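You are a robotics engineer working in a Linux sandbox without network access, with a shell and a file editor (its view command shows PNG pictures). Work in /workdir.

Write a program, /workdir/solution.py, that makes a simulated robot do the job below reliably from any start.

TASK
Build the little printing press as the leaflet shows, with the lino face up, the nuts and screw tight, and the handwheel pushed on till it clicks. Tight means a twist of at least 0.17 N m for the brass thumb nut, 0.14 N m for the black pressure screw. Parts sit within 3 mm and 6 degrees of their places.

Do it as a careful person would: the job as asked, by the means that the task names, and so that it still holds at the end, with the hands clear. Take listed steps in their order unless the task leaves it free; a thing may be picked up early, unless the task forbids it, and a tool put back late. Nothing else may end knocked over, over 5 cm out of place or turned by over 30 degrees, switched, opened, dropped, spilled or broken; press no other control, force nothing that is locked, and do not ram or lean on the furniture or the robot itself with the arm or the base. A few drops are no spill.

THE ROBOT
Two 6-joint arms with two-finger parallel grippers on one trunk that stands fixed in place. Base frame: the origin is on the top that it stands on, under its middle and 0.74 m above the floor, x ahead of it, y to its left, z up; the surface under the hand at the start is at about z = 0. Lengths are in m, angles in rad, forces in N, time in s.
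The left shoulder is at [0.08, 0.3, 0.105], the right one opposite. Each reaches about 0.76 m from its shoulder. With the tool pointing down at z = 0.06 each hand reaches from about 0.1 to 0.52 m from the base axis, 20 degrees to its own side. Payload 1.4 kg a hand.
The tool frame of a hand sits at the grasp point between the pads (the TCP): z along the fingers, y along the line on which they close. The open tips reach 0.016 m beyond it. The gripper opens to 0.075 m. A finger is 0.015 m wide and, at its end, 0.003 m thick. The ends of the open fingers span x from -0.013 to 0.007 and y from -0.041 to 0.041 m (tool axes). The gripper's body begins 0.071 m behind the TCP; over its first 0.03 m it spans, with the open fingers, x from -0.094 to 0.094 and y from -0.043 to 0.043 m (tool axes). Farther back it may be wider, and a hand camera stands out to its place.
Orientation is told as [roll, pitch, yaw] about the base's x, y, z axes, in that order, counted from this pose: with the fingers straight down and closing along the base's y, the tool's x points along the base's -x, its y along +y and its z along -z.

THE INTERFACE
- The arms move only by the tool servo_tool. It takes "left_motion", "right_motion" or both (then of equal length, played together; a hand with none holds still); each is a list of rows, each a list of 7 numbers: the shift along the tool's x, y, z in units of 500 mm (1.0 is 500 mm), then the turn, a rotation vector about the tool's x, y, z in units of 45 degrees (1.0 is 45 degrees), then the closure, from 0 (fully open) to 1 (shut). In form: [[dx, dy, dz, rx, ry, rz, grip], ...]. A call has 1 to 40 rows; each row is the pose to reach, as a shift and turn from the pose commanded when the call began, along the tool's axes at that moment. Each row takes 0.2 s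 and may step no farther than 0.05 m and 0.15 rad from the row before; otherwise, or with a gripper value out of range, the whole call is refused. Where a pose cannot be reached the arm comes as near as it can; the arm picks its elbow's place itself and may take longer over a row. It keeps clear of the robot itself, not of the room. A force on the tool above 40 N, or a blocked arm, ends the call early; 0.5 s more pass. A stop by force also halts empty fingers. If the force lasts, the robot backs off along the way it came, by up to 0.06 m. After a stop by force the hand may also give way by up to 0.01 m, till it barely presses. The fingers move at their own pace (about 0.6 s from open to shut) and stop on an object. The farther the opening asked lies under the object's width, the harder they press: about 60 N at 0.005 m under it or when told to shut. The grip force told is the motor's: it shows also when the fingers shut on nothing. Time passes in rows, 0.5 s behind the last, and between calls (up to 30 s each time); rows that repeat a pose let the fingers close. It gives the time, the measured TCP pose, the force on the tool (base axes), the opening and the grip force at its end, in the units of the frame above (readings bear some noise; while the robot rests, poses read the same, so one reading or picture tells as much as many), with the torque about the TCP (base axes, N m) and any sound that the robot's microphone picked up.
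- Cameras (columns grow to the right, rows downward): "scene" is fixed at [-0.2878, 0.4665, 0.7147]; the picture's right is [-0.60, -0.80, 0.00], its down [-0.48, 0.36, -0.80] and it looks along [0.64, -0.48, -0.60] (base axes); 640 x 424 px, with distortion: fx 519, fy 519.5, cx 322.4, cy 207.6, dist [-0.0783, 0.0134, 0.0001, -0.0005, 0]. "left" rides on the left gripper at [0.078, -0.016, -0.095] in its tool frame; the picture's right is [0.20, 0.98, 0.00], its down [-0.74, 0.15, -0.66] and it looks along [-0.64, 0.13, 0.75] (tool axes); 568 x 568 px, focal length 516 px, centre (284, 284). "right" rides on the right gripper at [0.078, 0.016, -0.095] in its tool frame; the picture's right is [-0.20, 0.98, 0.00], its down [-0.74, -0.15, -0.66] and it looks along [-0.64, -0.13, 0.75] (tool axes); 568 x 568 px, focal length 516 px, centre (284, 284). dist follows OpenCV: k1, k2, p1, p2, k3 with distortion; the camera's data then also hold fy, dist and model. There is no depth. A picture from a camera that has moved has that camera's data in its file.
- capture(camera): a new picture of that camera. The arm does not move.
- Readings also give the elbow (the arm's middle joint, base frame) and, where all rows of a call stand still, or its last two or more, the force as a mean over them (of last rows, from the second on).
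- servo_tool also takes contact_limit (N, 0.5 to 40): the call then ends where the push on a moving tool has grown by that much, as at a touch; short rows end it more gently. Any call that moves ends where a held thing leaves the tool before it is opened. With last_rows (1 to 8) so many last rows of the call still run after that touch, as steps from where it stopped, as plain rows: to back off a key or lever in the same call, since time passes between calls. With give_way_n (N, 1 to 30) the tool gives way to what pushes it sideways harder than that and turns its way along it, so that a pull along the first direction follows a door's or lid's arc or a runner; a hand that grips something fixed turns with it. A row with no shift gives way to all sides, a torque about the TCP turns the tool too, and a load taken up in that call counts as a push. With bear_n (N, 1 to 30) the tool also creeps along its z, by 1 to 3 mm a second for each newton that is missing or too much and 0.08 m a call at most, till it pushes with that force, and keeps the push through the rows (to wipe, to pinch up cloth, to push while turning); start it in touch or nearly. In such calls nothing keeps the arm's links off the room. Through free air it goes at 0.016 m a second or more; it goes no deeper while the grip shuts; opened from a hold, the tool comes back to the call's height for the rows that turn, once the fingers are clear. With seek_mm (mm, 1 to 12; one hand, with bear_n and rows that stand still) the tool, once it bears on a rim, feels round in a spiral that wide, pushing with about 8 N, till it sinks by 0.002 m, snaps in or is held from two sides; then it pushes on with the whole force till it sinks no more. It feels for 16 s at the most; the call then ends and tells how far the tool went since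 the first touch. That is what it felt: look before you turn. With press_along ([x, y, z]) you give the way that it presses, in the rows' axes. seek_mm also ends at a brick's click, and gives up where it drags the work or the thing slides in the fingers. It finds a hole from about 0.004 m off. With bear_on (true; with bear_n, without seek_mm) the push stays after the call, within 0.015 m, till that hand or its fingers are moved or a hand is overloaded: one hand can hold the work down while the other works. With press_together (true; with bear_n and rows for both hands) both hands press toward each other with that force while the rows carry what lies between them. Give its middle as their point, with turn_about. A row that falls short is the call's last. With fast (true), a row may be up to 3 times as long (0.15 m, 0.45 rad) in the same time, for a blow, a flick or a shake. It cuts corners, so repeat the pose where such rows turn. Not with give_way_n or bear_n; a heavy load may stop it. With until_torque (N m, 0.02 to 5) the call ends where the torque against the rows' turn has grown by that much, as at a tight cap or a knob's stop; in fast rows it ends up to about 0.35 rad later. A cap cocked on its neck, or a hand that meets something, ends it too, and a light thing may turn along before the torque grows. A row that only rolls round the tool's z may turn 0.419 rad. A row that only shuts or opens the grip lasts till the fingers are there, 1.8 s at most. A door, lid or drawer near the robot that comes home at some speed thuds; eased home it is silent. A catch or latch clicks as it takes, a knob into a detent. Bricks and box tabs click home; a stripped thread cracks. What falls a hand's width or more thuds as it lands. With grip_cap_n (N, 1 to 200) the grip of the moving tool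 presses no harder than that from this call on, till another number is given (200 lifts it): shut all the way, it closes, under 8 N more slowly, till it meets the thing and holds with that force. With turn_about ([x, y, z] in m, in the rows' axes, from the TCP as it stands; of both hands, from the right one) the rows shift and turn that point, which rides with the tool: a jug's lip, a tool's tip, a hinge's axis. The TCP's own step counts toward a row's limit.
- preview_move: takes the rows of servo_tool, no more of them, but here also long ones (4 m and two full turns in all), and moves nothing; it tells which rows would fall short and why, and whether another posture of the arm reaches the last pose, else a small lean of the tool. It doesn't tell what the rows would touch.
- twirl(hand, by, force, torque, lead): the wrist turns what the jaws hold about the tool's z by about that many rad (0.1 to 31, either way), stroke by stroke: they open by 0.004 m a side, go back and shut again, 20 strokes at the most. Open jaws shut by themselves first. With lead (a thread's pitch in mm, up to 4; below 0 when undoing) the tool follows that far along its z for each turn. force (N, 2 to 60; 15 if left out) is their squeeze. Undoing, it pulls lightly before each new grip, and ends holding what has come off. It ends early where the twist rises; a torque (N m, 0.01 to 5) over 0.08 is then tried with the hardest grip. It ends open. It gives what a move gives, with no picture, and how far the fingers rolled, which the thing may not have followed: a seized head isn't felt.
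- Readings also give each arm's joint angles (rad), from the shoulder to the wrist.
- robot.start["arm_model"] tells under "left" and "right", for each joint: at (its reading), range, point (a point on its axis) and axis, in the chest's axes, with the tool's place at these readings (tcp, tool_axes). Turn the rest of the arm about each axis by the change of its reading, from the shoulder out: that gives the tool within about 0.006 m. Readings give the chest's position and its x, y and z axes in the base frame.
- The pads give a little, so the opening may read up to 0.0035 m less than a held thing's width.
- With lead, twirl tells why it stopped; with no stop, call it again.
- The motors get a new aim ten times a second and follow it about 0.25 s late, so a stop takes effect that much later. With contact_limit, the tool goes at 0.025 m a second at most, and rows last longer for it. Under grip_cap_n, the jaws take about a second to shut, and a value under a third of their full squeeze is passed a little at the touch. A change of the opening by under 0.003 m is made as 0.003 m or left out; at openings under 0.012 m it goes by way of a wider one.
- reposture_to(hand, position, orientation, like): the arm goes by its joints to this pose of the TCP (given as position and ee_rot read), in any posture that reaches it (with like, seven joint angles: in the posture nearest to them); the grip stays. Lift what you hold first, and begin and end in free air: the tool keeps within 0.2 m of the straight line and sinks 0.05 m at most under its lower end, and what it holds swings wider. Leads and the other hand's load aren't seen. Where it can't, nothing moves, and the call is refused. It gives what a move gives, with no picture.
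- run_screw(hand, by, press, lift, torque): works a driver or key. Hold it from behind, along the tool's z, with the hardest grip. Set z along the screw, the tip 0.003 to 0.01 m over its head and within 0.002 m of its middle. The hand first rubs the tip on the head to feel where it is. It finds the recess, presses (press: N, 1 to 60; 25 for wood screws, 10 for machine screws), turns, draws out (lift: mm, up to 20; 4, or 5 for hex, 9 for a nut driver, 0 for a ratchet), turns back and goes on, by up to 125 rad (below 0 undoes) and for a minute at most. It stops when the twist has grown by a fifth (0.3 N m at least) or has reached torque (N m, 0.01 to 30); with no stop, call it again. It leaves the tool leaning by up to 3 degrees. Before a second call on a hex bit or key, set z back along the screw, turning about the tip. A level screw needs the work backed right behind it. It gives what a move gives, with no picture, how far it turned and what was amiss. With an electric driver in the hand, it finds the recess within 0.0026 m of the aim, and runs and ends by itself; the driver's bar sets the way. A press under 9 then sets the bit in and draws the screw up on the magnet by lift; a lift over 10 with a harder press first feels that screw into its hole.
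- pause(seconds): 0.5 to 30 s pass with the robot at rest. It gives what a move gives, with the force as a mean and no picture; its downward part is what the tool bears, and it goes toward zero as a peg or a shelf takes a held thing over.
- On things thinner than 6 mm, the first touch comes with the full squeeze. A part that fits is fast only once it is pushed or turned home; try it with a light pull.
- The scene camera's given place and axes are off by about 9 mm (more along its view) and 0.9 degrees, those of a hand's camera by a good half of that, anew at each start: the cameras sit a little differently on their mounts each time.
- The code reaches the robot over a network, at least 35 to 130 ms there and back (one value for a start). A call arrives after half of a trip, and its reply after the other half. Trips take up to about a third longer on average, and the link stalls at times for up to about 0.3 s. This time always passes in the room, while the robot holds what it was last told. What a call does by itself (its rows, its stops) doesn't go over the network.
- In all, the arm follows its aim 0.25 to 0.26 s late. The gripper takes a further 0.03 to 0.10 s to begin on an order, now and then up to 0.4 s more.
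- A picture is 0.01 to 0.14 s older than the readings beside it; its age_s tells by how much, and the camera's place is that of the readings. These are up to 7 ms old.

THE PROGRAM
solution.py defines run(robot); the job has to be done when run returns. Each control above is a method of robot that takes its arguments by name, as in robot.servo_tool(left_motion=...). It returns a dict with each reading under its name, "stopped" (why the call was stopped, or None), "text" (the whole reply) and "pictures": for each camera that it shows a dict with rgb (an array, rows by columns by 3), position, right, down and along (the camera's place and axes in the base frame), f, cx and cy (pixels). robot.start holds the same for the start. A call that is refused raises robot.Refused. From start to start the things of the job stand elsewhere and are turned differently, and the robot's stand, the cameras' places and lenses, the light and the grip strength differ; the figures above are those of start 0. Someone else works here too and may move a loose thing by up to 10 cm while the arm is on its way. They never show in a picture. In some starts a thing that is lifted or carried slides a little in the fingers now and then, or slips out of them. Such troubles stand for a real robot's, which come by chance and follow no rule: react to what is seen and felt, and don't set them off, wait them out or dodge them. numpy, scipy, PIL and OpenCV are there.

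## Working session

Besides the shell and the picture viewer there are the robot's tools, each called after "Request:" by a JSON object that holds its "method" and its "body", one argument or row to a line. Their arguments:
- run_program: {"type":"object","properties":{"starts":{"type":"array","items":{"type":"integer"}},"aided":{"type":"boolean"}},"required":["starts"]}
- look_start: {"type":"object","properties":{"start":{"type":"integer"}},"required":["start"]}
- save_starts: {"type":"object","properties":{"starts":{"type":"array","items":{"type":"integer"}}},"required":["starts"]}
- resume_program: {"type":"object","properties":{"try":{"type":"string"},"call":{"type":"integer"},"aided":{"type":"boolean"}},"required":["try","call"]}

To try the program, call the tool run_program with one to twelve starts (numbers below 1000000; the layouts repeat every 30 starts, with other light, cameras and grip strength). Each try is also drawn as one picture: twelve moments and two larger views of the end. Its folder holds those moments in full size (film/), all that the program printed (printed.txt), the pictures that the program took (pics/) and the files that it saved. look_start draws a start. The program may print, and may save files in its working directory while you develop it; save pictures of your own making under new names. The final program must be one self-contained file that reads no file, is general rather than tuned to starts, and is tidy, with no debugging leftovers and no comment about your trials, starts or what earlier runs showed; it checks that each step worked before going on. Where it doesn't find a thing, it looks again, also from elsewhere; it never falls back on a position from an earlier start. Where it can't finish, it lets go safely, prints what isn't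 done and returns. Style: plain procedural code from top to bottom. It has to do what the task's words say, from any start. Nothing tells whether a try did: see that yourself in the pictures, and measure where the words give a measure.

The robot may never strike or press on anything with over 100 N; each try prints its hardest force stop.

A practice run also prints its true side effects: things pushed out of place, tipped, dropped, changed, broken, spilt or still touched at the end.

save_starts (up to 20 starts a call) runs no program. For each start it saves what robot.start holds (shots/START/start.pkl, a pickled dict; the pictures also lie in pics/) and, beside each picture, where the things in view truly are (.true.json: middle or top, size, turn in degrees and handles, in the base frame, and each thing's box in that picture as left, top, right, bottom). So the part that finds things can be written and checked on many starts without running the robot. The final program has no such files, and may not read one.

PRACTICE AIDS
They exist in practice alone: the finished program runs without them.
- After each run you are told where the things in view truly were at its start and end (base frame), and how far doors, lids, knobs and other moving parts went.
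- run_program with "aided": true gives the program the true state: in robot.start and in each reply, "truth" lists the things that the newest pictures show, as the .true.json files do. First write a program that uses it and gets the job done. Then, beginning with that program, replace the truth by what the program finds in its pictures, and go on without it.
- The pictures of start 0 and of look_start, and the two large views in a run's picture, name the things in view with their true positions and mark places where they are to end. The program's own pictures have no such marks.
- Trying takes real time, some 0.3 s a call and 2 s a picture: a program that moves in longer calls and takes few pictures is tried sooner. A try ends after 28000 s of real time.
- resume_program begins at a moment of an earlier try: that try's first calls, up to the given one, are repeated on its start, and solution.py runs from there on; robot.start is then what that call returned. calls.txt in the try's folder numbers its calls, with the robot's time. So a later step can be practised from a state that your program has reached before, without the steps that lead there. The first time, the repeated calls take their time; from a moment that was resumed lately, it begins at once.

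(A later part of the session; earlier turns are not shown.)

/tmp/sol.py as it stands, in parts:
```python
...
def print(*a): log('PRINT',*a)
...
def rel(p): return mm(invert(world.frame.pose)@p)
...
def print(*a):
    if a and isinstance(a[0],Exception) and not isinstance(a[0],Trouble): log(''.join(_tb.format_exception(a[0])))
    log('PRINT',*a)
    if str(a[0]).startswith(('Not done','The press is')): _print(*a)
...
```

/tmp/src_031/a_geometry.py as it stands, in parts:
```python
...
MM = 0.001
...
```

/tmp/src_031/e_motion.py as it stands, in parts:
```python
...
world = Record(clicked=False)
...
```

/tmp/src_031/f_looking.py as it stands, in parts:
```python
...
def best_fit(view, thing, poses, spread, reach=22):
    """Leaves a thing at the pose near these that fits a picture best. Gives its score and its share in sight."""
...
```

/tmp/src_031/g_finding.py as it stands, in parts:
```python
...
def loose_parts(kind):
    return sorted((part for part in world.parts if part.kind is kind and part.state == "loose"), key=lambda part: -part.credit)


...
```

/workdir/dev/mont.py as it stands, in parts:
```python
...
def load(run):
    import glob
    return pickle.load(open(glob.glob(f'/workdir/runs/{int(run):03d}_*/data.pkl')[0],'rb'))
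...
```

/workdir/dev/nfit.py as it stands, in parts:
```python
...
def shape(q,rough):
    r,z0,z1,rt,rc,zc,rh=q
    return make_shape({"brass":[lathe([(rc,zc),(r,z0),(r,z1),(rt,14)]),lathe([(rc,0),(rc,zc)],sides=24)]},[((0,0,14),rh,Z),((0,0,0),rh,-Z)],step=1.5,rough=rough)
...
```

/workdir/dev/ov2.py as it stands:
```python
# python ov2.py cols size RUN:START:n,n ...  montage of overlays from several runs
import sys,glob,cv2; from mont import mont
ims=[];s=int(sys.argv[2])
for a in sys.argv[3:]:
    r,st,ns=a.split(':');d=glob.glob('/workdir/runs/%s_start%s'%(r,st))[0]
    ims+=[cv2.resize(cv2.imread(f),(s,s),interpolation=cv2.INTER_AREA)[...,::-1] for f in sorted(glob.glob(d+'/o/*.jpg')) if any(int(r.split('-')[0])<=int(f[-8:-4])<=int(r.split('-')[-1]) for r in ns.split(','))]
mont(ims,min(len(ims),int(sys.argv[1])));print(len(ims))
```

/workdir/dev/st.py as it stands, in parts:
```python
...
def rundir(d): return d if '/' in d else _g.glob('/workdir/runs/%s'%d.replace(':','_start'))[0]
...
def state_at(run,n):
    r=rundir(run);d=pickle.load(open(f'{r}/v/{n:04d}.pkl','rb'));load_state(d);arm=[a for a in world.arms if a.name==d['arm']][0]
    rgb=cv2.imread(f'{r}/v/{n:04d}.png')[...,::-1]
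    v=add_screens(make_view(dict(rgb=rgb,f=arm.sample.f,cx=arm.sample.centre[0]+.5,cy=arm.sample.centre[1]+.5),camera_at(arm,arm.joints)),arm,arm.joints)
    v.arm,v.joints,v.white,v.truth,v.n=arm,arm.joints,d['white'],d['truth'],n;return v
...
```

Request:
{"method": "run_program", "body": {
  "starts": [60,61,62,63,67,68,69,83,85,78],
  "aided": true
}}

```text
start 60: the program ran to its end; ended at 3390 s after 1218 calls; force stops 0; side effects: none; picture: runs/031_start60/film.png
truly, at the start (base frame, m): black pressure block middle [0.356, 0.057, 0.014], turned 132.0 degrees; bronze fork bearing middle [0.235, -0.136, 0.024], turned 93.0 degrees; black pressure block middle [0.443, -0.215, 0.014], turned -89.0 degrees; steel roller middle [0.26, -0.337, 0.026], turned 151.0 degrees; press bed middle [0.39, 0.17, 0.021], turned -90.0 degrees; lino block middle [0.178, 0.169, 0.01], turned 61.0 degrees; black rubber roller middle [0.35, -0.325, 0.026], turned 171.0 degrees; steel yoke middle [0.4, 0.035, 0.021], turned -90.0 degrees; green bridge plate middle [0.457, -0.398, 0.013], turned -171.0 degrees; brass thumb nut middle [0.44, -0.522, 0.007], turned 90.0 degrees; brass thumb nut middle [0.434, -0.47, 0.013], turned 57.0 degrees; black pressure screw middle [0.502, 0.034, 0.021], turned 69.0 degrees; red handwheel middle [0.326, -0.442, 0.034], turned -180.0 degrees; press frame middle [0.38, -0.13, 0.079], turned -90.0 degrees; press parts board middle [0.36, -0.13, 0.015], turned -90.0 degrees; blue relief ink can middle [0.562, 0.53, 0.027], turned -90.0 degrees
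truly, at the end (base frame, m): bronze fork bearing middle [0.38, -0.171, 0.046], turned 90.0 degrees; black pressure block middle [0.38, -0.089, 0.106], turned 90.0 degrees; bronze fork bearing middle [0.38, -0.089, 0.046], turned 90.0 degrees; black pressure block middle [0.38, -0.171, 0.106], turned -90.0 degrees; steel roller middle [0.38, -0.142, 0.042], turned 178.0 degrees; press bed middle [0.382, -0.13, 0.061], turned -90.0 degrees; lino block middle [0.381, -0.13, 0.068], turned -90.0 degrees; black rubber roller middle [0.38, -0.13, 0.088], turned 180.0 degrees; steel yoke middle [0.38, -0.13, 0.119], turned -90.0 degrees; green bridge plate middle [0.38, -0.131, 0.135], turned -90.0 degrees; brass thumb nut middle [0.362, -0.089, 0.145], turned -165.0 degrees; brass thumb nut middle [0.398, -0.171, 0.145], turned 41.0 degrees; black pressure screw middle [0.38, -0.131, 0.149], turned 54.0 degrees; red handwheel middle [0.379, -0.203, 0.042], turned 179.0 degrees; folded red t-shirt middle [0.3, -0.665, 0.031], turned -89.0 degrees; folded red t-shirt middle [0.31, -0.661, 0.01], turned -91.0 degrees
The press is built.
real 5929 s cpu 528 s calls 1218

start 61: the program ran to its end; ended at 2594 s after 1037 calls; force stops 0; side effects: none; picture: runs/031_start61/film.png
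truly, at the start (base frame, m): bronze fork bearing middle [0.164, 0.214, 0.024], turned 88.0 degrees; black pressure block middle [0.266, 0.204, 0.014], turned 38.0 degrees; bronze fork bearing middle [0.205, 0.023, 0.024], turned -168.0 degrees; steel roller middle [0.21, -0.237, 0.026], turned 150.0 degrees; press bed middle [0.34, 0.27, 0.021], turned -90.0 degrees; lino block middle [0.193, 0.358, 0.011], turned -40.0 degrees; black rubber roller middle [0.3, -0.225, 0.026], turned 175.0 degrees; steel yoke middle [0.35, 0.135, 0.021], turned -90.0 degrees; green bridge plate middle [0.499, -0.314, 0.011], turned 160.0 degrees; brass thumb nut middle [0.384, -0.343, 0.013], turned -105.0 degrees; brass thumb nut middle [0.345, -0.389, 0.013], turned -45.0 degrees; black pressure screw middle [0.445, 0.185, 0.021], turned -14.0 degrees; red handwheel middle [0.276, -0.342, 0.034], turned -180.0 degrees; press frame middle [0.33, -0.03, 0.079], turned -90.0 degrees; blue postcard pack middle [0.612, -0.46, 0.011], turned -93.0 degrees; press parts board middle [0.31, -0.03, 0.015], turned -90.0 degrees
truly, at the end (base frame, m): bronze fork bearing middle [0.33, 0.011, 0.046], turned 90.0 degrees; black pressure block middle [0.33, 0.011, 0.106], turned 90.0 degrees; bronze fork bearing middle [0.33, -0.071, 0.046], turned 90.0 degrees; black pressure block middle [0.33, -0.071, 0.106], turned -90.0 degrees; steel roller middle [0.33, -0.041, 0.042], turned 89.0 degrees; press bed middle [0.329, -0.03, 0.061], turned -90.0 degrees; lino block middle [0.329, -0.03, 0.068], turned 90.0 degrees; black rubber roller middle [0.33, -0.03, 0.088], turned 179.0 degrees; steel yoke middle [0.331, -0.03, 0.119], turned -90.0 degrees; green bridge plate middle [0.331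, -0.03, 0.135], turned -90.0 degrees; brass thumb nut middle [0.312, 0.011, 0.145], turned -78.0 degrees; brass thumb nut middle [0.349, -0.071, 0.145], turned 66.0 degrees; black pressure screw middle [0.331, -0.03, 0.149], turned 118.0 degrees; red handwheel middle [0.329, -0.102, 0.042], turned 179.0 degrees; folded red t-shirt middle [0.25, -0.565, 0.031], turned -89.0 degrees; folded red t-shirt middle [0.26, -0.561, 0.01], turned -91.0 degrees
The press is built.
real 4730 s cpu 252 s calls 1037

start 62: the program ran to its end; ended at 2702 s after 1060 calls; force stops 0; side effects: none; picture: runs/031_start62/film.png
truly, at the start (base frame, m): bronze fork bearing middle [0.198, 0.091, 0.018], turned 169.0 degrees; black pressure block middle [0.323, 0.212, 0.014], turned -17.0 degrees; bronze fork bearing middle [0.255, -0.035, 0.024], turned 109.0 degrees; black pressure block middle [0.452, 0.075, 0.014], turned -96.0 degrees; steel roller middle [0.26, -0.237, 0.026], turned 149.0 degrees; press bed middle [0.39, 0.27, 0.021], turned -90.0 degrees; lino block middle [0.199, 0.234, 0.011], turned -56.0 degrees; black rubber roller middle [0.35, -0.225, 0.026], turned 170.0 degrees; steel yoke middle [0.4, 0.135, 0.021], turned -90.0 degrees; green bridge plate middle [0.432, -0.269, 0.021], turned 90.0 degrees; brass thumb nut middle [0.356, -0.387, 0.013], turned 161.0 degrees; brass thumb nut middle [0.525, -0.388, 0.007], turned 13.0 degrees; black pressure screw middle [0.466, 0.159, 0.021], turned -169.0 degrees; red handwheel middle [0.326, -0.342, 0.034], turned -180.0 degrees; press frame middle [0.38, -0.03, 0.079], turned -90.0 degrees; press parts board middle [0.36, -0.03, 0.015], turned -90.0 degrees
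truly, at the end (base frame, m): bronze fork bearing middle [0.38, -0.071, 0.046], turned 90.0 degrees; black pressure block middle [0.38, -0.071, 0.106], turned -90.0 degrees; bronze fork bearing middle [0.381, 0.011, 0.046], turned 90.0 degrees; black pressure block middle [0.381, 0.011, 0.106], turned -91.0 degrees; steel roller middle [0.38, -0.042, 0.042], turned -1.0 degrees; press bed middle [0.38, -0.03, 0.061], turned -90.0 degrees; lino block middle [0.38, -0.03, 0.068], turned -90.0 degrees; black rubber roller middle [0.381, -0.03, 0.088], turned 2.0 degrees; steel yoke middle [0.38, -0.031, 0.119], turned -90.0 degrees; green bridge plate middle [0.38, -0.031, 0.135], turned -90.0 degrees; brass thumb nut middle [0.362, 0.011, 0.145], turned -83.0 degrees; brass thumb nut middle [0.399, -0.072, 0.145], turned 32.0 degrees; black pressure screw middle [0.38, -0.031, 0.149], turned 170.0 degrees; red handwheel middle [0.38, -0.103, 0.042], turned 179.0 degrees; folded red t-shirt middle [0.3, -0.565, 0.031], turned -89.0 degrees; folded red t-shirt middle [0.31, -0.561, 0.01], turned -91.0 degrees
The press is built.
real 4822 s cpu 277 s calls 1060

start 63: the program ran to its end; ended at 3001 s after 1136 calls; force stops 0; side effects: none; picture: runs/031_start63/film.png
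truly, at the start (base frame, m): bronze fork bearing middle [0.151, 0.137, 0.018], turned 166.0 degrees; black pressure block middle [0.492, 0.21, 0.014], turned -86.0 degrees; bronze fork bearing middle [0.141, 0.082, 0.018], turned -5.0 degrees; black pressure block middle [0.431, 0.007, 0.014], turned -138.0 degrees; steel roller middle [0.26, -0.287, 0.026], turned 158.0 degrees; press bed middle [0.39, 0.22, 0.021], turned -90.0 degrees; lino block middle [0.195, -0.05, 0.01], turned -89.0 degrees; black rubber roller middle [0.35, -0.275, 0.026], turned 174.0 degrees; steel yoke middle [0.4, 0.085, 0.021], turned -90.0 degrees; green bridge plate middle [0.461, -0.304, 0.023], turned 165.0 degrees; brass thumb nut middle [0.504, -0.47, 0.01], turned -166.0 degrees; brass thumb nut middle [0.508, -0.39, 0.013], turned -70.0 degrees; black pressure screw middle [0.397, 0.286, 0.03], turned -152.0 degrees; red handwheel middle [0.326, -0.392, 0.034], turned -180.0 degrees; press frame middle [0.38, -0.08, 0.079], turned -90.0 degrees; press parts board middle [0.36, -0.08, 0.015], turned -90.0 degrees
truly, at the end (base frame, m): bronze fork bearing middle [0.381, -0.027, 0.046], turned -89.0 degrees; steel roller middle [0.381, -0.08, 0.042], turned 180.0 degrees; press bed middle [0.38, -0.069, 0.061], turned -89.0 degrees; lino block middle [0.381, -0.068, 0.068], turned -89.0 degrees; black rubber roller middle [0.381, -0.069, 0.088], turned 3.0 degrees; green bridge plate middle [0.381, -0.068, 0.135], turned -89.0 degrees; brass thumb nut middle [0.4, -0.11, 0.145], turned -48.0 degrees; brass thumb nut middle [0.362, -0.028, 0.145], turned -80.0 degrees; black pressure screw middle [0.381, -0.068, 0.149], turned 165.0 degrees; red handwheel middle [0.381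, -0.141, 0.042], turned 180.0 degrees; folded red t-shirt middle [0.3, -0.615, 0.031], turned -89.0 degrees; folded red t-shirt middle [0.31, -0.611, 0.01], turned -91.0 degrees; press frame middle [0.381, -0.069, 0.079], turned -89.0 degrees; press parts board middle [0.36, -0.075, 0.015], turned -90.0 degrees; blue relief ink can middle [0.562, 0.58, 0.027], turned -90.0 degrees
The press is built.
real 5851 s cpu 262 s calls 1136

start 67: the program ran to its end; ended at 2753 s after 1084 calls; force stops 0; side effects: none; picture: runs/031_start67/film.png
truly, at the start (base frame, m): bronze fork bearing middle [0.254, 0.158, 0.024], turned 93.0 degrees; black pressure block middle [0.38, 0.337, 0.014], turned 165.0 degrees; bronze fork bearing middle [0.2, 0.057, 0.024], turned 19.0 degrees; black pressure block middle [0.304, 0.07, 0.014], turned 124.0 degrees; steel roller middle [0.21, -0.237, 0.026], turned 156.0 degrees; press bed middle [0.34, 0.27, 0.021], turned -90.0 degrees; lino block middle [0.078, 0.137, 0.007], turned 132.0 degrees; black rubber roller middle [0.3, -0.225, 0.026], turned 176.0 degrees; steel yoke middle [0.35, 0.135, 0.021], turned -90.0 degrees; green bridge plate middle [0.404, -0.148, 0.013], turned 8.0 degrees; brass thumb nut middle [0.455, -0.351, 0.013], turned -178.0 degrees; brass thumb nut middle [0.398, -0.389, 0.013], turned 95.0 degrees; black pressure screw middle [0.258, 0.2, 0.021], turned 98.0 degrees; red handwheel middle [0.276, -0.342, 0.034], turned -180.0 degrees; press frame middle [0.33, -0.03, 0.079], turned -90.0 degrees; blue postcard pack middle [0.612, -0.46, 0.011], turned -93.0 degrees
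truly, at the end (base frame, m): bronze fork bearing middle [0.33, 0.012, 0.046], turned 90.0 degrees; black pressure block middle [0.33, -0.071, 0.106], turned 90.0 degrees; bronze fork bearing middle [0.33, -0.071, 0.046], turned -90.0 degrees; steel roller middle [0.33, -0.041, 0.042], turned 176.0 degrees; press bed middle [0.329, -0.03, 0.061], turned -90.0 degrees; lino block middle [0.329, -0.03, 0.068], turned 90.0 degrees; black rubber roller middle [0.331, -0.029, 0.088], turned -1.0 degrees; green bridge plate middle [0.33, -0.03, 0.135], turned 90.0 degrees; brass thumb nut middle [0.349, -0.071, 0.145], turned -100.0 degrees; brass thumb nut middle [0.312, 0.011, 0.145], turned 67.0 degrees; black pressure screw middle [0.33, -0.03, 0.149], turned 136.0 degrees; red handwheel middle [0.329, -0.102, 0.042], turned 179.0 degrees; folded red t-shirt middle [0.25, -0.565, 0.031], turned -89.0 degrees; folded red t-shirt middle [0.26, -0.561, 0.01], turned -91.0 degrees; blue relief ink can middle [0.512, 0.63, 0.027], turned -90.0 degrees; blue postcard pack middle [0.612, -0.46, 0.011], turned -93.0 degrees
The press is built.
real 5043 s cpu 273 s calls 1084

start 68: the program ran to its end; ended at 3172 s after 1225 calls; force stops 0; side effects: none; picture: runs/031_start68/film.png
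truly, at the start (base frame, m): bronze fork bearing middle [0.241, 0.276, 0.024], turned 77.0 degrees; black pressure block middle [0.452, 0.156, 0.014], turned 144.0 degrees; bronze fork bearing middle [0.215, -0.093, 0.024], turned 171.0 degrees; black pressure block middle [0.486, 0.005, 0.014], turned 2.0 degrees; steel roller middle [0.26, -0.287, 0.026], turned 148.0 degrees; press bed middle [0.39, 0.22, 0.021], turned -90.0 degrees; lino block middle [0.183, 0.05, 0.01], turned 93.0 degrees; black rubber roller middle [0.35, -0.275, 0.026], turned 174.0 degrees; steel yoke middle [0.4, 0.085, 0.021], turned -90.0 degrees; green bridge plate middle [0.484, -0.308, 0.02], turned 40.0 degrees; brass thumb nut middle [0.312, -0.428, 0.013], turned -120.0 degrees; brass thumb nut middle [0.475, -0.39, 0.013], turned -90.0 degrees; black pressure screw middle [0.346, 0.148, 0.021], turned -96.0 degrees; red handwheel middle [0.326, -0.392, 0.034], turned -180.0 degrees; press frame middle [0.38, -0.08, 0.079], turned -90.0 degrees; press parts board middle [0.36, -0.08, 0.015], turned -90.0 degrees
truly, at the end (base frame, m): bronze fork bearing middle [0.381, -0.032, 0.046], turned 90.0 degrees; black pressure block middle [0.381, -0.032, 0.106], turned 90.0 degrees; bronze fork bearing middle [0.381, -0.114, 0.046], turned 90.0 degrees; black pressure block middle [0.381, -0.114, 0.106], turned -90.0 degrees; press bed middle [0.381, -0.073, 0.061], turned -89.0 degrees; lino block middle [0.381, -0.073, 0.068], turned 91.0 degrees; black rubber roller middle [0.381, -0.073, 0.088], turned 1.0 degrees; steel yoke middle [0.381, -0.073, 0.119], turned -90.0 degrees; green bridge plate middle [0.381, -0.073, 0.135], turned 90.0 degrees; brass thumb nut middle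 [0.4, -0.114, 0.145], turned 0.0 degrees; brass thumb nut middle [0.362, -0.032, 0.145], turned -43.0 degrees; black pressure screw middle [0.381, -0.073, 0.149], turned 130.0 degrees; red handwheel middle [0.381, -0.145, 0.042], turned -180.0 degrees; folded red t-shirt middle [0.3, -0.615, 0.031], turned -89.0 degrees; folded red t-shirt middle [0.31, -0.611, 0.01], turned -91.0 degrees; press parts board middle [0.36, -0.077, 0.015], turned -90.0 degrees
The press is built.
real 6360 s cpu 282 s calls 1225

start 69: the program ran to its end; ended at 3084 s after 1167 calls; force stops 0; side effects: none; picture: runs/031_start69/film.png
truly, at the start (base frame, m): bronze fork bearing middle [0.179, 0.165, 0.024], turned -164.0 degrees; black pressure block middle [0.438, 0.258, 0.014], turned 56.0 degrees; bronze fork bearing middle [0.234, 0.399, 0.024], turned 25.0 degrees; black pressure block middle [0.415, 0.119, 0.014], turned -166.0 degrees; steel roller middle [0.21, -0.187, 0.026], turned 159.0 degrees; press bed middle [0.34, 0.32, 0.021], turned -90.0 degrees; lino block middle [0.157, 0.394, 0.012], turned 126.0 degrees; black rubber roller middle [0.3, -0.175, 0.026], turned -176.0 degrees; steel yoke middle [0.35, 0.185, 0.021], turned -90.0 degrees; green bridge plate middle [0.404, -0.107, 0.019], turned 113.0 degrees; brass thumb nut middle [0.432, -0.32, 0.013], turned -104.0 degrees; brass thumb nut middle [0.473, -0.319, 0.007], turned 106.0 degrees; black pressure screw middle [0.293, 0.259, 0.021], turned 107.0 degrees; red handwheel middle [0.276, -0.292, 0.034], turned -180.0 degrees; blue postcard pack middle [0.612, -0.41, 0.011], turned -93.0 degrees; press leaflet middle [0.581, 0.08, 0.133], turned -90.0 degrees
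truly, at the end (base frame, m): black pressure block middle [0.33, 0.061, 0.106], turned 90.0 degrees; bronze fork bearing middle [0.331, 0.061, 0.046], turned -90.0 degrees; steel roller middle [0.331, 0.009, 0.042], turned 110.0 degrees; press bed middle [0.329, 0.02, 0.061], turned 90.0 degrees; black rubber roller middle [0.33, 0.021, 0.088], turned 179.0 degrees; steel yoke middle [0.331, 0.02, 0.119], turned -90.0 degrees; green bridge plate middle [0.33, 0.021, 0.135], turned 89.0 degrees; brass thumb nut middle [0.312, 0.061, 0.145], turned -47.0 degrees; brass thumb nut middle [0.349, -0.021, 0.145], turned 142.0 degrees; black pressure screw middle [0.33, 0.021, 0.149], turned 132.0 degrees; red handwheel middle [0.331, -0.052, 0.042], turned 180.0 degrees; folded red t-shirt middle [0.25, -0.515, 0.031], turned -89.0 degrees; folded red t-shirt middle [0.26, -0.511, 0.01], turned -91.0 degrees; blue postcard pack middle [0.612, -0.41, 0.011], turned -93.0 degrees; blue relief ink can middle [0.512, 0.68, 0.027], turned -90.0 degrees; press frame middle [0.33, 0.02, 0.079], turned -90.0 degrees
The press is built.
real 5430 s cpu 375 s calls 1167

start 83: the program ran to its end; ended at 2679 s after 1025 calls; force stops 0; side effects: none; picture: runs/031_start83/film.png
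truly, at the start (base frame, m): bronze fork bearing middle [0.214, 0.2, 0.024], turned -173.0 degrees; black pressure block middle [0.33, 0.265, 0.014], turned -90.0 degrees; bronze fork bearing middle [0.273, 0.235, 0.024], turned -117.0 degrees; black pressure block middle [0.347, 0.201, 0.014], turned -78.0 degrees; steel roller middle [0.26, -0.137, 0.026], turned 144.0 degrees; press bed middle [0.39, 0.37, 0.021], turned -90.0 degrees; lino block middle [0.246, 0.061, 0.013], turned 166.0 degrees; black rubber roller middle [0.35, -0.125, 0.026], turned 173.0 degrees; steel yoke middle [0.4, 0.235, 0.021], turned -90.0 degrees; green bridge plate middle [0.419, -0.158, 0.021], turned 112.0 degrees; brass thumb nut middle [0.523, -0.269, 0.007], turned 12.0 degrees; brass thumb nut middle [0.468, -0.304, 0.013], turned 162.0 degrees; black pressure screw middle [0.393, 0.31, 0.021], turned -94.0 degrees; red handwheel middle [0.326, -0.242, 0.034], turned -180.0 degrees; folded red t-shirt middle [0.3, -0.465, 0.031], turned -89.0 degrees; folded red t-shirt middle [0.31, -0.461, 0.01], turned -91.0 degrees
truly, at the end (base frame, m): bronze fork bearing middle [0.38, 0.029, 0.046], turned -91.0 degrees; bronze fork bearing middle [0.381, 0.111, 0.046], turned -90.0 degrees; steel roller middle [0.38, 0.058, 0.042], turned -1.0 degrees; press bed middle [0.381, 0.07, 0.061], turned -90.0 degrees; lino block middle [0.381, 0.07, 0.068], turned 90.0 degrees; black rubber roller middle [0.38, 0.07, 0.088], turned -2.0 degrees; green bridge plate middle [0.381, 0.07, 0.135], turned 90.0 degrees; brass thumb nut middle [0.398, 0.029, 0.145], turned 45.0 degrees; brass thumb nut middle [0.362, 0.111, 0.145], turned -154.0 degrees; black pressure screw middle [0.381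, 0.07, 0.149], turned 149.0 degrees; red handwheel middle [0.379, -0.003, 0.042], turned -1.0 degrees; folded red t-shirt middle [0.3, -0.465, 0.031], turned -89.0 degrees; folded red t-shirt middle [0.31, -0.461, 0.01], turned -91.0 degrees; press frame middle [0.38, 0.07, 0.079], turned -90.0 degrees; press parts board middle [0.36, 0.07, 0.015], turned -90.0 degrees
The press is built.
real 4943 s cpu 262 s calls 1025

start 85: the program ran to its end; ended at 3001 s after 1255 calls; force stops 0; side effects: none; picture: runs/031_start85/film.png
truly, at the start (base frame, m): bronze fork bearing middle [0.187, 0.193, 0.018], turned 50.0 degrees; black pressure block middle [0.357, 0.277, 0.014], turned -115.0 degrees; bronze fork bearing middle [0.258, 0.058, 0.024], turned -34.0 degrees; black pressure block middle [0.35, -0.046, 0.014], turned -77.0 degrees; steel roller middle [0.26, -0.137, 0.026], turned 153.0 degrees; press bed middle [0.39, 0.37, 0.021], turned -90.0 degrees; lino block middle [0.308, 0.196, 0.013], turned 135.0 degrees; steel yoke middle [0.4, 0.235, 0.021], turned -90.0 degrees; green bridge plate middle [0.53, -0.228, 0.012], turned -29.0 degrees; brass thumb nut middle [0.382, -0.248, 0.013], turned 167.0 degrees; brass thumb nut middle [0.472, -0.306, 0.013], turned -150.0 degrees; black pressure screw middle [0.489, 0.255, 0.021], turned -136.0 degrees; red handwheel middle [0.326, -0.242, 0.034], turned -180.0 degrees; folded red t-shirt middle [0.3, -0.465, 0.031], turned -89.0 degrees; folded red t-shirt middle [0.31, -0.461, 0.01], turned -91.0 degrees; press frame middle [0.38, 0.07, 0.079], turned -90.0 degrees
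truly, at the end (base frame, m): bronze fork bearing middle [0.38, 0.029, 0.046], turned -90.0 degrees; black pressure block middle [0.38, 0.029, 0.106], turned -90.0 degrees; steel roller middle [0.38, 0.057, 0.042], turned 0.0 degrees; press bed middle [0.38, 0.07, 0.061], turned -90.0 degrees; lino block middle [0.38, 0.07, 0.068], turned 90.0 degrees; black rubber roller middle [0.38, 0.07, 0.088], turned 1.0 degrees; green bridge plate middle [0.38, 0.07, 0.135], turned 90.0 degrees; brass thumb nut middle [0.362, 0.111, 0.145], turned -130.0 degrees; brass thumb nut middle [0.399, 0.029, 0.145], turned -127.0 degrees; black pressure screw middle [0.38, 0.07, 0.149], turned 166.0 degrees; red handwheel middle [0.244, -0.229, 0.034], turned 179.0 degrees; folded red t-shirt middle [0.3, -0.465, 0.031], turned -89.0 degrees; folded red t-shirt middle [0.31, -0.461, 0.01], turned -91.0 degrees; press frame middle [0.38, 0.07, 0.079], turned -90.0 degrees; press parts board middle [0.36, 0.07, 0.015], turned -90.0 degrees
Not done: fit the handwheel
real 5263 s cpu 302 s calls 1255

start 78: the program ran to its end; ended at 2696 s after 1034 calls; force stops 0; side effects: none; picture: runs/031_start78/film.png
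truly, at the start (base frame, m): bronze fork bearing middle [0.165, 0.249, 0.018], turned 42.0 degrees; black pressure block middle [0.506, 0.277, 0.014], turned 13.0 degrees; bronze fork bearing middle [0.196, 0.118, 0.018], turned 161.0 degrees; black pressure block middle [0.345, 0.102, 0.014], turned -74.0 degrees; steel roller middle [0.26, -0.187, 0.026], turned 156.0 degrees; press bed middle [0.39, 0.32, 0.021], turned -90.0 degrees; lino block middle [0.272, 0.212, 0.013], turned 23.0 degrees; black rubber roller middle [0.35, -0.175, 0.026], turned 173.0 degrees; steel yoke middle [0.4, 0.185, 0.021], turned -90.0 degrees; green bridge plate middle [0.421, -0.147, 0.021], turned -90.0 degrees; brass thumb nut middle [0.432, -0.292, 0.013], turned -90.0 degrees; brass thumb nut middle [0.485, -0.342, 0.013], turned 39.0 degrees; black pressure screw middle [0.47, 0.185, 0.03], turned -90.0 degrees; red handwheel middle [0.326, -0.292, 0.034], turned -180.0 degrees; folded red t-shirt middle [0.3, -0.515, 0.031], turned -89.0 degrees; folded red t-shirt middle [0.31, -0.511, 0.01], turned -91.0 degrees
truly, at the end (base frame, m): black pressure block middle [0.38, -0.022, 0.106], turned 90.0 degrees; bronze fork bearing middle [0.38, 0.061, 0.046], turned -90.0 degrees; black pressure block middle [0.38, 0.06, 0.106], turned -90.0 degrees; steel roller middle [0.38, 0.008, 0.042], turned -1.0 degrees; press bed middle [0.38, 0.019, 0.061], turned -90.0 degrees; lino block middle [0.379, 0.019, 0.068], turned 90.0 degrees; black rubber roller middle [0.38, 0.019, 0.088], turned 180.0 degrees; steel yoke middle [0.38, 0.019, 0.119], turned -90.0 degrees; green bridge plate middle [0.379, 0.019, 0.135], turned -90.0 degrees; brass thumb nut middle [0.398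, -0.022, 0.145], turned -98.0 degrees; brass thumb nut middle [0.362, 0.06, 0.145], turned 71.0 degrees; black pressure screw middle [0.379, 0.019, 0.149], turned -159.0 degrees; folded red t-shirt middle [0.3, -0.515, 0.031], turned -89.0 degrees; folded red t-shirt middle [0.31, -0.511, 0.01], turned -91.0 degrees; press frame middle [0.38, 0.019, 0.079], turned -90.0 degrees; press parts board middle [0.36, 0.02, 0.015], turned -90.0 degrees
The press is built.
real 5001 s cpu 277 s calls 1034
```

```bash
cd /workdir/dev; export OMP_NUM_THREADS=1 OPENBLAS_NUM_THREADS=1; ./sm 031 | cut -c1-170
```

```text
== start60
cal:33 survey:96 
   100 there is no way to take bearing s0:138 s1:214 s2:244 s3:276 s4:339 s5:372 s6:419 s7:451 s8:479 s9:515 
   522 nut is not where it was seen s10:689 s11:854 
   857 there is no way to take screw 
   872 right arm is too short 
   885 fingers did not close well on screw +899 
   914 fingers do not get round screw +925 +936 
   940 there is no way to take screw +950 
   964 left arm finds no free way 
   980 fingers did not close well on screw s12:1158 s13:1213 
   1218 The press is built. 
== start61
cal:33 survey:67 s0:105 s1:143 s2:178 s3:212 
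   219 lino is not where it was seen s4:304 s5:345 s6:375 s7:405 s8:434 s9:463 s10:638 s11:805 s12:988 s13:1032 
   1037 The press is built. 
== start62
cal:34 survey:71 s0:107 s1:145 s2:176 s3:210 s4:291 s5:329 s6:359 s7:398 s8:427 s9:457 s10:631 s11:810 s12:993 s13:1055 
   1060 The press is built. 
== start63
cal:33 survey:71 s0:108 s1:147 s2:176 s3:211 
   323 lino does not go in s4:380 s5:415 s6:449 s7:484 s8:517 s9:550 s10:731 s11:906 s12:1083 s13:1131 
   1136 The press is built. 
== start67
cal:32 survey:76 s0:111 s1:149 s2:179 s3:216 s4:302 s5:339 s6:388 s7:439 s8:468 s9:498 s10:683 s11:852 s12:1036 s13:1079 
   1084 The press is built. 
== start68
cal:33 survey:67 s0:119 s1:158 s2:192 s3:222 
   321 lino does not go in s4:371 s5:411 s6:447 s7:479 s8:509 s9:542 s10:722 s11:897 s12:1082 s13:1219 
   1225 The press is built. 
== start69
cal:33 survey:92 s0:132 s1:172 s2:219 s3:251 s4:317 s5:361 s6:400 s7:433 s8:463 s9:494 s10:661 s11:836 s12:1012 
   1041 handwheel is not where it was seen +1050 +1061 +1072 +1082 +1093 +1105 +1114 s13:1162 
   1167 The press is built. 
== start78
cal:35 survey:86 s0:120 s1:158 s2:193 s3:227 s4:295 s5:329 s6:363 s7:394 s8:427 s9:458 s10:628 s11:803 s12:981 s13:1029 
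   1034 The press is built. 
== start83
cal:33 survey:73 s0:108 s1:143 s2:182 s3:220 s4:269 s5:304 s6:335 s7:367 s8:398 s9:429 s10:589 s11:780 s12:950 s13:1020 
   1025 The press is built. 
== start85
cal:32 survey:66 s0:107 s1:146 s2:182 s3:219 s4:289 s5:328 s6:359 s7:390 s8:419 s9:449 
   461 nut does not sit well in fingers s10:629 s11:808 s12:1009 
   1019 fingers do not get round handwheel 
   1254 handwheel could not be fitted 
   1255 Not done: fit handwheel 
```

```bash
cd /workdir/runs; for d in 031_*; do echo $d $(stat -c %y $d/v/$(ls $d/v | head -1) | cut -c12-19) $(stat -c %y $d/log.txt | cut -c12-19) $(stat -c %y $d/film.png | cut -c12-19); done; cd ../dev; W=140 ./lg 031:85 1009 1075 | grep -v glide | head -50
```

```text
031_start60 06:33:29 08:12:04 00:00:00
031_start61 06:33:22 07:51:53 00:00:00
031_start62 06:33:52 07:53:50 00:00:00
031_start63 06:33:29 08:10:46 00:00:00
031_start67 06:33:54 07:57:31 00:00:00
031_start68 06:33:21 08:19:14 00:00:00
031_start69 06:33:28 08:03:45 00:00:00
031_start78 06:33:23 07:56:24 00:00:00
031_start83 06:33:22 07:55:24 00:00:00
031_start85 06:33:23 08:00:46 00:00:00
1009 seat screw True 0.97/0.78/0.88 [-0.3 -0.5 119.2 -0.8 0.4 -0.3] [-0.5 -1.6 0.5]
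1009 checkpoint s12 sim 2531 real 4594
1012 examine handwheel 1.35 0.89/0.97/0.93 [-53.8 -307.7 28.4 -0.4 -3.2 0.2]
1012 plan handwheel right cost inf w 14 [13.1 -7 -5.1 0 180 0] 60
1015 refit True 0.95/1.00/0.99 [-54.2 -307.9 27.5 -0.2 -3.2 0.2]
1017 refit True 0.89/1.00/0.98 [-55.1 -307.3 27.3 0.2 -3.2 0.1]
1018 press [1.8 -1.1 5.2] F [-0.1 -0.4 2.9]
1019 PRINT the fingers do not get round the handwheel
1021 examine handwheel 1.35 0.90/0.97/0.93 [-54.9 -307.8 28.6 -0.5 3.1 0.5]
1021 plan handwheel right cost inf w 56 [-0 -8 2 127.3 -127.3 0] 60
1025 refit True 0.86/0.90/0.95 [-54 -306.7 27.6 -0.3 3.1 0.6]
1027 refit True 0.83/0.91/0.93 [-54.6 -308 28.6 -0.2 3.1 0.3]
1028 press [-0.6 -0.4 0.3] F [-0.4 -0.1 -0.3]
1029 fingers 0 -> 55.0
1031 held 0.79 [-0.1 -9.2 1.8 126.4 -127.5 0.4]
1035 advance short 7.4 F [0.4 -0.5 10.7]
1040 examine handwheel 1.36 0.89/1.00/0.96 [-130.9 -295.2 29.7 0.1 -2.6 0]
1040 plan handwheel right cost inf w 14 [9 -7 -8.3 0 180 0] 60
1043 refit True 0.98/1.00/1.00 [-131 -295.5 28.6 -0.1 -2.6 0]
1045 refit True 0.95/1.00/0.98 [-131 -294.9 28.9 -0.1 -2.6 0]
1046 press [0.3 0.1 0.3] F [-0.7 -1 -0.9]
1047 fingers 0 -> 13.2
1049 held 0.93 [9.5 -6.9 -7.7 -0.1 -180 0.5]
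1053 advance short 5.7 F [1.5 0.9 9.4]
1058 examine handwheel 1.42 0.95/1.00/0.96 [-136.7 -294.1 28.8 -0 1 0.1]
1058 plan handwheel right cost inf w 14 [9 -7 -8.3 0 180 0] 60
1061 refit True 0.96/1.00/1.00 [-136.6 -294.6 28 0.1 1 -0.1]
1063 refit True 0.97/1.00/0.97 [-137.1 -294.6 28.4 -0.2 1 0]
1064 press [0.5 0.6 -0.4] F [-0.3 -0.3 0.4]
1065 fingers 0 -> 13.2
1067 held 0.98 [9.4 -6.9 -8.4 0.1 180 0.1]
1071 advance short 5.8 F [2.6 -0.1 9]
```

```bash
cd /workdir/dev; W=140 ./lg 031:69 1012 1130 "plan|examine|refit|PRINT" | head -40; echo;  W=140 ./lg 031:83 950 1020 "plan|examine|refit|PRINT|held|advance"
```

```text
1015 examine handwheel 1.32 0.87/1.00/0.92 [-54.7 -310.8 28 -0.6 1.6 -0.1]
1015 plan handwheel right cost inf w 14 [15.2 -7 -1.2 0 172.5 0] 48
1018 refit True 0.86/1.00/0.99 [-53.7 -310.7 27.7 -0.3 1.6 0.1]
1020 refit True 0.86/1.00/0.97 [-53.9 -310.6 27.9 -0.1 1.6 -0]
1034 examine handwheel 1.39 0.91/1.00/1.00 [-134.1 104.8 25.4 -0.5 2.3 -1.5]
1034 plan handwheel right cost 2.6 w 56 [-0 -16.9 8.5 -100.8 100.8 41.8] 0
1038 refit True 0.67/0.90/0.92 [-133 108 27.4 -1 2.3 -0.3]
1040 refit False 0.46/1.00/0.89 [-133 108 27.4 -1 2.3 -0.3]
1041 PRINT the handwheel is not where it was seen
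1044 examine handwheel 1.41 0.95/0.99/1.00 [-135 106 24.3 -0.2 5.8 -2.1]
1044 plan handwheel right cost 4.2 w 56 [-4.2 -16.9 7.3 -100.2 80.2 13.2] 0
1049 refit False 0.32/0.82/0.81 [-135 106 24.3 -0.2 5.8 -2.1]
1050 PRINT the handwheel is not where it was seen
1053 examine handwheel 1.39 0.92/1.00/1.00 [-135.1 105.6 24.7 -0.3 -0.1 -1.7]
1053 plan handwheel right cost 5.4 w 56 [-0 -16.9 8.5 -100.8 100.8 41.8] 0
1058 refit True 0.67/1.00/0.94 [-133.3 107.9 27.5 0.4 -0.1 -0.8]
1060 refit False 0.39/1.00/0.86 [-133.3 107.9 27.5 0.4 -0.1 -0.8]
1061 PRINT the handwheel is not where it was seen
1064 examine handwheel 1.41 0.95/0.98/1.00 [-135.6 105.9 23.8 -0.2 2.7 -1.9]
1064 plan handwheel right cost 6.9 w 56 [-4.2 -16.9 7.3 -100.2 80.2 13.2] 0
1069 refit True 0.66/0.93/0.93 [-132.3 107.4 28.8 0.2 2.7 -0.9]
1071 refit False 0.36/1.00/0.87 [-132.3 107.4 28.8 0.2 2.7 -0.9]
1072 PRINT the handwheel is not where it was seen
1076 examine handwheel 1.39 0.94/0.97/1.00 [-135.4 106.4 23.5 -0.1 -3.7 -1.7]
1076 plan handwheel right cost 8.2 w 56 [2.2 -16.9 8.2 -99 110.4 57.1] 0
1081 refit False 0.33/0.80/0.86 [-135.4 106.4 23.5 -0.1 -3.7 -1.7]
1082 PRINT the handwheel is not where it was seen
1085 examine handwheel 1.41 0.93/1.00/1.00 [-134.4 105 25 -0.6 -0.8 -1.8]
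1085 plan handwheel right cost 8.9 w 56 [-4.2 -16.9 7.3 -100.2 80.2 13.2] 0
1090 refit True 0.70/0.91/0.93 [-133.1 107.9 29.1 0.2 -0.8 -1]
1092 refit False 0.37/1.00/0.86 [-133.1 107.9 29.1 0.2 -0.8 -1]
1093 PRINT the handwheel is not where it was seen
1097 examine handwheel 1.43 0.96/1.00/1.00 [-134.4 105.3 24.5 -0.4 1.1 -1.9]
1097 plan handwheel right cost 10.5 w 56 [-0 -16.9 8.5 -100.8 100.8 41.8] 0
1102 refit True 0.72/0.93/0.94 [-133.7 108.2 27.8 0.3 1.1 -0.7]
1104 refit False 0.33/1.00/0.87 [-133.7 108.2 27.8 0.3 1.1 -0.7]
1105 PRINT the handwheel is not where it was seen
1108 examine handwheel 1.43 0.96/1.00/1.00 [-134.9 105.3 24.5 -0.2 -5.1 -1.9]
1108 plan handwheel right cost 10.9 w 56 [-4.2 -16.9 7.5 -100.2 80.2 13.2] 0
1113 refit False 0.33/0.90/0.75 [-134.9 105.3 24.5 -0.2 -5.1 -1.9]

953 examine handwheel 1.39 0.93/0.92/0.97 [-56.5 -304.8 28.6 -0.5 0.9 0.3]
953 plan handwheel right cost inf w 14 [-19.5 -7 -1.2 -0 172.5 -0] 60
956 refit True 0.94/1.00/1.00 [-56.6 -304.9 27.4 -0.1 0.9 0.3]
958 refit True 0.94/1.00/0.96 [-56.3 -304.5 27.9 -0.2 0.9 0.3]
962 held 0.94 [-18.4 -7 0.5 0.7 172.1 -1]
966 advance short 9.6 F [-0.3 3.3 2.7]
972 examine handwheel 1.42 0.94/1.00/1.00 [-128 103.9 27.7 -0.1 0.7 -2.6]
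972 plan handwheel right cost 2.5 w 56 [0 -16.9 8.5 -100.8 100.8 41.8] 0
977 refit True 0.73/0.86/0.95 [-126.9 105.6 29 0.6 0.7 -2.1]
979 refit True 0.68/1.00/0.92 [-125.4 105.3 29 -0.4 0.7 -2.5]
983 held 0.71 [-0.1 -15.5 7.6 -101.2 101.7 41.1]
```

```bash
cd /workdir/dev; export OMP_NUM_THREADS=1 OPENBLAS_NUM_THREADS=1; python ov2.py 6 256 031:69:1034-1062 031:83:972-1012 >/dev/null; python - <<'E'
import pickle,numpy as np,glob
for d in sorted(glob.glob('/workdir/runs/031_start*')):
    L=pickle.load(open(d+'/calls.pkl','rb'));last=None;o=[]
    for n,(name,kw,r) in enumerate(L,1):
        for t in r.get('truth') or []:
            if t['name']=='press frame':
                c=np.array(t['centre'])*1000
                if last is None: last=first=c
                if np.abs(c-last).max()>=1.5: o.append('%d:%s'%(n,(c-first)[:2].round()));last=c
    print(d[-2:],*o)
E
```

```text
60
61
62
63 254:[0. 2.] 271:[0. 4.] 288:[0. 6.] 299:[0. 8.] 314:[ 0. 10.]
67
68 297:[0. 2.] 1135:[1. 4.] 1149:[1. 6.] 1220:[1. 8.]
69
78
83
85
```

View /workdir/pics/a.png

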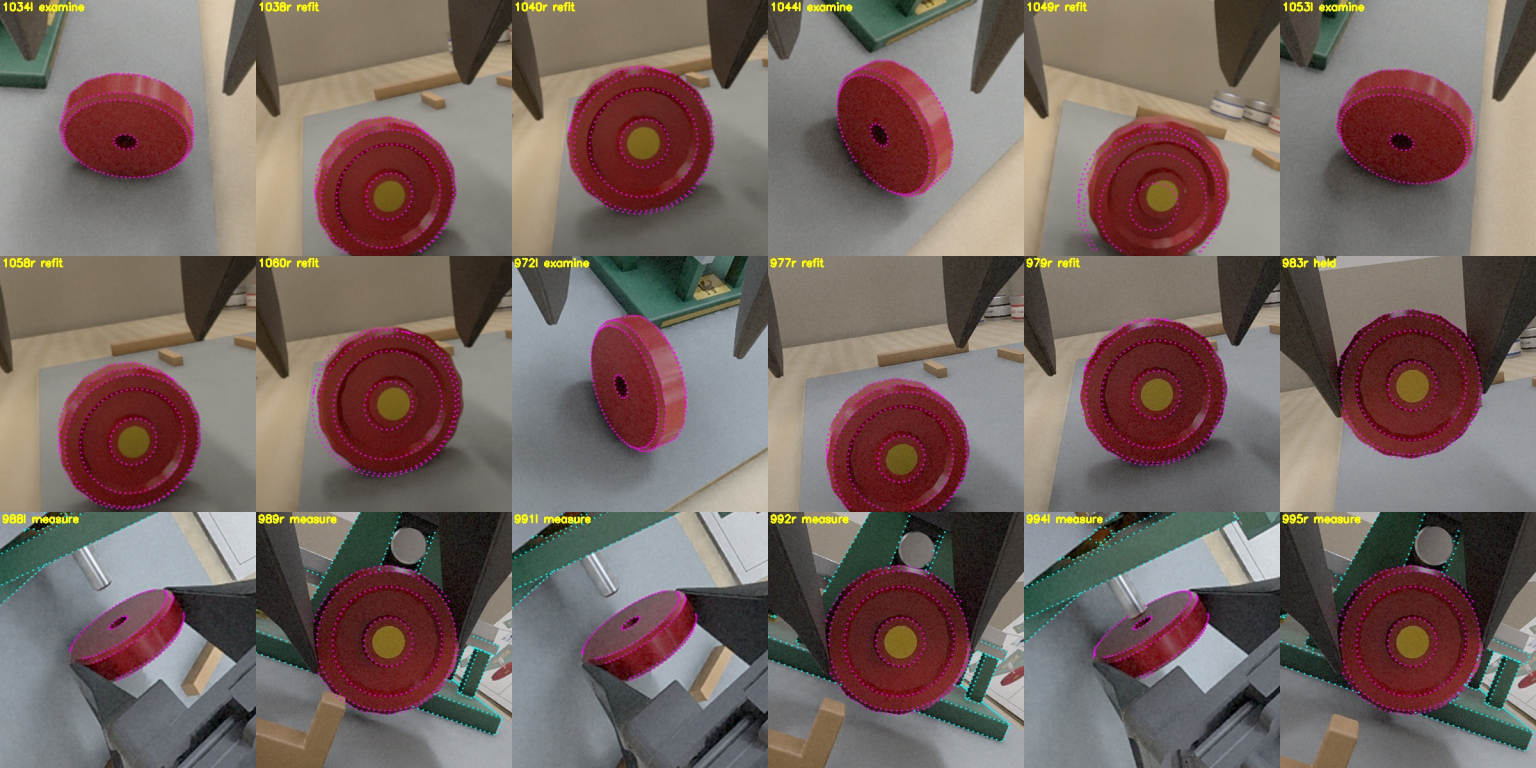

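```bash
cd /workdir/dev; export OMP_NUM_THREADS=1 OPENBLAS_NUM_THREADS=1; cat > y8.py <<'E'
from ds import *
for a in ['031:69:1038','031:69:1040','031:69:1049','031:69:1060','031:69:1071','031:69:1081','031:83:979','031:85:1027','031:61:996']:
    run,n=a.rsplit(':',1);o=[]
    if not os.path.exists(rundir(run)+'/v/%04d.pkl'%int(n)): continue
    for rough in (0,0.5,0.7,1.0):
        v=state_at(run,int(n));k=world.kinds['handwheel'];k.shape.rough=rough*MM;part=loose_parts(k)[0]
        f=best_fit(v,part,[part.pose],(4,4,4,3,3,3),24);o.append('%.2f %s'%(f[0],rel(part.pose)[:3]))
    print(a,*o,sep=' | ')
E
python y8.py; W=150 ./lg 031:63 211 380 "plan|measure|tap|sunk|PRINT|seat|held" | cut -c1-130 | head -70
```

```text
031:69:1038 | 0.71 [-132.8  108.4   27.8] | 0.95 [-132.8  108.3   27.8] | 0.94 [-132.9  108.    27.8] | 0.93 [-132.9  108.2   27.7]
031:69:1040 | 0.58 [-133.3  108.    27.9] | 0.86 [-133.1  108.2   27.7] | 0.83 [-133.   108.4   27.5] | 0.92 [-133.1  108.7   27.4]
031:69:1049 | 0.65 [-132.8  107.6   28.6] | 0.86 [-132.5  107.5   28.5] | 0.89 [-132.7  107.4   28.4] | 0.89 [-132.8  107.4   28.4]
031:69:1060 | 0.62 [-131.5  107.4   28. ] | 0.86 [-131.3  107.3   27.8] | 0.84 [-131.1  107.6   27.5] | 0.92 [-131.   107.5   27.7]
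031:69:1071 | 0.63 [-130.7  107.3   29.2] | 0.82 [-130.2  107.2   28.9] | 0.85 [-130.2  107.5   28.8] | 0.89 [-130.2  107.7   28.7]
031:69:1081 | 0.68 [-133.6  107.9   27.8] | 0.90 [-133.6  107.9   27.6] | 0.95 [-133.8  107.6   27.5] | 0.93 [-133.8  107.8   27.4]
031:83:979 | 0.73 [-125.4  105.2   29. ] | 0.86 [-125.2  105.2   28.8] | 0.88 [-125.2  105.    28.8] | 0.90 [-125.1  104.8   28.9]
031:85:1027 | 0.86 [ -54.6 -308.    28.5] | 0.95 [ -54.5 -307.9   28.4] | 0.97 [ -54.5 -307.8   28.2] | 0.91 [ -54.4 -307.6   27.9]
211 seat bed True 0.89/0.77/0.94 [-0.8 -0.3 50.6 1.2 -0.2 0.5] 
214 plan lino right cost 1.9 w 54 [-0 5.6 19.9 -114.9 114.9 22.9] 0
223 held 0.93 [-0 6.7 20.3 -114.8 114.8 23.2]
229 measure True 0.94/0.85:0.80 0.87/0.78:0.86 [-20.2 -0.6 134.1 0.9 7 0.4] grasp [-0 6.8 20.2]
232 measure True 0.89/0.55:0.73 0.81/0.38:0.84 [-21.3 -1.1 67.7 1.1 7.2 0.4] grasp [0 6.6 20.3]
234 tap 1.8 0 [0 0 -0] [0.6 -3.2 5]
235 tap 4 0 [0 0 -0] [0.7 -3.6 4.6]
237 tap 1.8 0 [0 0 -0] [0.2 -2.3 6]
238 tap 4 0 [0 0 -0] [0.8 -3.2 4.6]
240 tap 1.8 0 [0 0 -0] [0.2 -2 6.6]
241 tap 4 0 [0 0 -0] [0.8 -2.5 5.4]
243 tap 1.8 0 [0 0 -0] [0.1 -1.4 6.6]
244 tap 4 0 [0 0 -0] [0.4 -1.7 5.8]
246 tap 1.8 0 [0 0.1 -0] [-0.1 -0.5 7.1]
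247 tap 4 0 [0 0.1 -0] [0.3 -0.6 6.6]
250 measure True 0.86/0.55:0.69 0.87/0.39:0.81 [-22.5 -1.8 66.6 0.6 7.2 0.1] grasp [0 6.5 20.3]
253 measure True 0.91/0.55:0.69 0.86/0.41:0.80 [-22.3 -1.9 67.1 0.3 6.8 -0] grasp [-0 6.4 20.4]
256 measure True 0.88/0.55:0.70 0.84/0.44:0.79 [-22.6 -2 67.9 0.2 7.3 0.3] grasp [-0 6.5 20.3]
259 measure True 0.84/0.55:0.69 0.77/0.42:0.80 [-22.7 -1.8 68.1 0.4 7.7 0.6] grasp [0 6.6 20.2]
261 tap 1.8 0 [-0 -0 0] [0.2 -0.9 8.4]
262 tap 4 0 [-0 -0 0] [0.8 -1.2 7.7]
264 tap 1.8 0 [0 0.3 -0] [0.6 -0.6 7.9]
265 tap 4 0 [0 0.3 -0] [0.8 -0.6 7.4]
267 tap 1.8 0 [0 0.6 -0] [1.2 0 8.3]
268 tap 4 0 [0 0.6 -0] [1.3 0.2 7.3]
270 tap 1.8 0 [0 1.1 -0] [1 0.4 7.8]
271 tap 4 0 [0 1.1 -0] [1.2 0.6 7.2]
273 tap 1.8 0 [0 1.5 -0] [0.9 1.2 8.2]
274 tap 4 0 [0 1.5 -0] [1.3 1.3 7.5]
277 measure True 0.87/0.53:0.69 0.81/0.43:0.80 [-21.1 -1.1 66.7 0.6 6.4 -0] grasp [0 6.5 20.3]
280 measure True 0.87/0.55:0.70 0.87/0.44:0.82 [-21.6 -1.3 67.3 0.5 6.9 0] grasp [0 6.5 20.3]
283 measure True 0.88/0.55:0.69 0.86/0.46:0.83 [-21.8 -1.6 67.8 0.3 7.2 0.1] grasp [0 6.5 20.3]
285 tap 1.8 0 [0 0 -0] [1.1 -0.7 8]
286 tap 4 0 [0 0 -0] [1.2 -0.7 7.6]
288 tap 1.8 0 [0 0.5 -0] [0.9 -0.3 7.8]
289 tap 4 0 [0 0.5 -0] [0.8 -0.2 7.5]
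291 tap 1.8 0 [0 0.9 -0] [0.7 0.4 7.8]
292 tap 4 0 [0 0.9 -0] [1 0.5 7.5]
294 tap 1.8 0 [0 1.3 -0] [0.8 0.9 7.8]
295 tap 4 0 [0 1.3 -0] [0.9 1.2 7.2]
297 tap 1.8 0 [-0 -1.5 0] [1.2 1.6 7.1]
298 tap 4 0 [-0 -1.5 0] [1.6 1.2 6.7]
301 measure True 0.91/0.55:0.74 0.77/0.43:0.84 [-21.4 -1.4 66.6 1.1 7.3 0.6] grasp [-0 6.6 20.2]
304 measure True 0.86/0.54:0.67 0.75/0.44:0.83 [-21.4 -1.6 66.8 0.4 7 0.3] grasp [0 6.7 20.2]
307 measure True 0.85/0.55:0.67 0.73/0.45:0.83 [-21.5 -1.2 66.6 0.8 6.9 -0] grasp [0 6.7 20.1]
309 tap 1.8 0 [0 0 -0] [1.1 -0.7 7.4]
310 tap 4 0 [0 0 -0] [1.1 -0.5 6.9]
312 tap 1.8 0 [0 0.7 -0] [0.8 0.1 7.7]
313 tap 4 0 [0 0.7 -0] [0.6 0.2 7]
315 tap 1.8 0 [0 1.1 -0] [0.3 0.6 7.8]
316 tap 4 0 [0 1.1 -0] [0.5 0.6 7.4]
318 tap 1.8 0 [-0 -1.3 0] [0.6 1.3 7.7]
319 tap 4 0 [-0 -1.3 0] [0.5 1.5 7.3]
321 tap 1.8 0 [-0 -1.3 0] [0.1 2.1 7.9]
322 tap 4 0 [-0 -1.3 0] [0.3 1.9 7.4]
323 PRINT the lino does not go in
333 plan lino right cost 1.5 w 44 [-29.1 0 17.7 0 135 -0] 0
342 held 0.90 [-28.8 -0 17.6 -1.1 135.2 0.1]
349 measure True 0.72/0.76:0.86 0.77/0.75:0.86 [-22.4 -11 134.2 0.6 7.7 -0.4] grasp [-31.3 -0.1 17.7]
352 measure True 0.93/0.76:0.85 0.70/0.73:0.84 [-23 -1.9 134.9 1.1 7.4 0.3] grasp [-31.9 -0.2 17.1]
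357 measure True 0.90/0.75:0.75 0.64/0.65:0.81 [-22.9 0.5 67.6 1 6.7 0.6] grasp [-31.3 -0.3 16.9]
359 tap 1.8 0 [-0 -0 0] [-2.8 -0.2 1.4]
360 sunk [1 0.7 1.2]
364 seat lino True 0.62/0.65/0.90 [-21.7 -0.4 59.9 0.3 7.3 0.4] [-0.8 0.3 0.3]
380 seat lino True 0.97/0.85/0.76 [-1.4 0.2 55.6 -0.4 -0.6 0.3] [-1 0.2 0.5]
```

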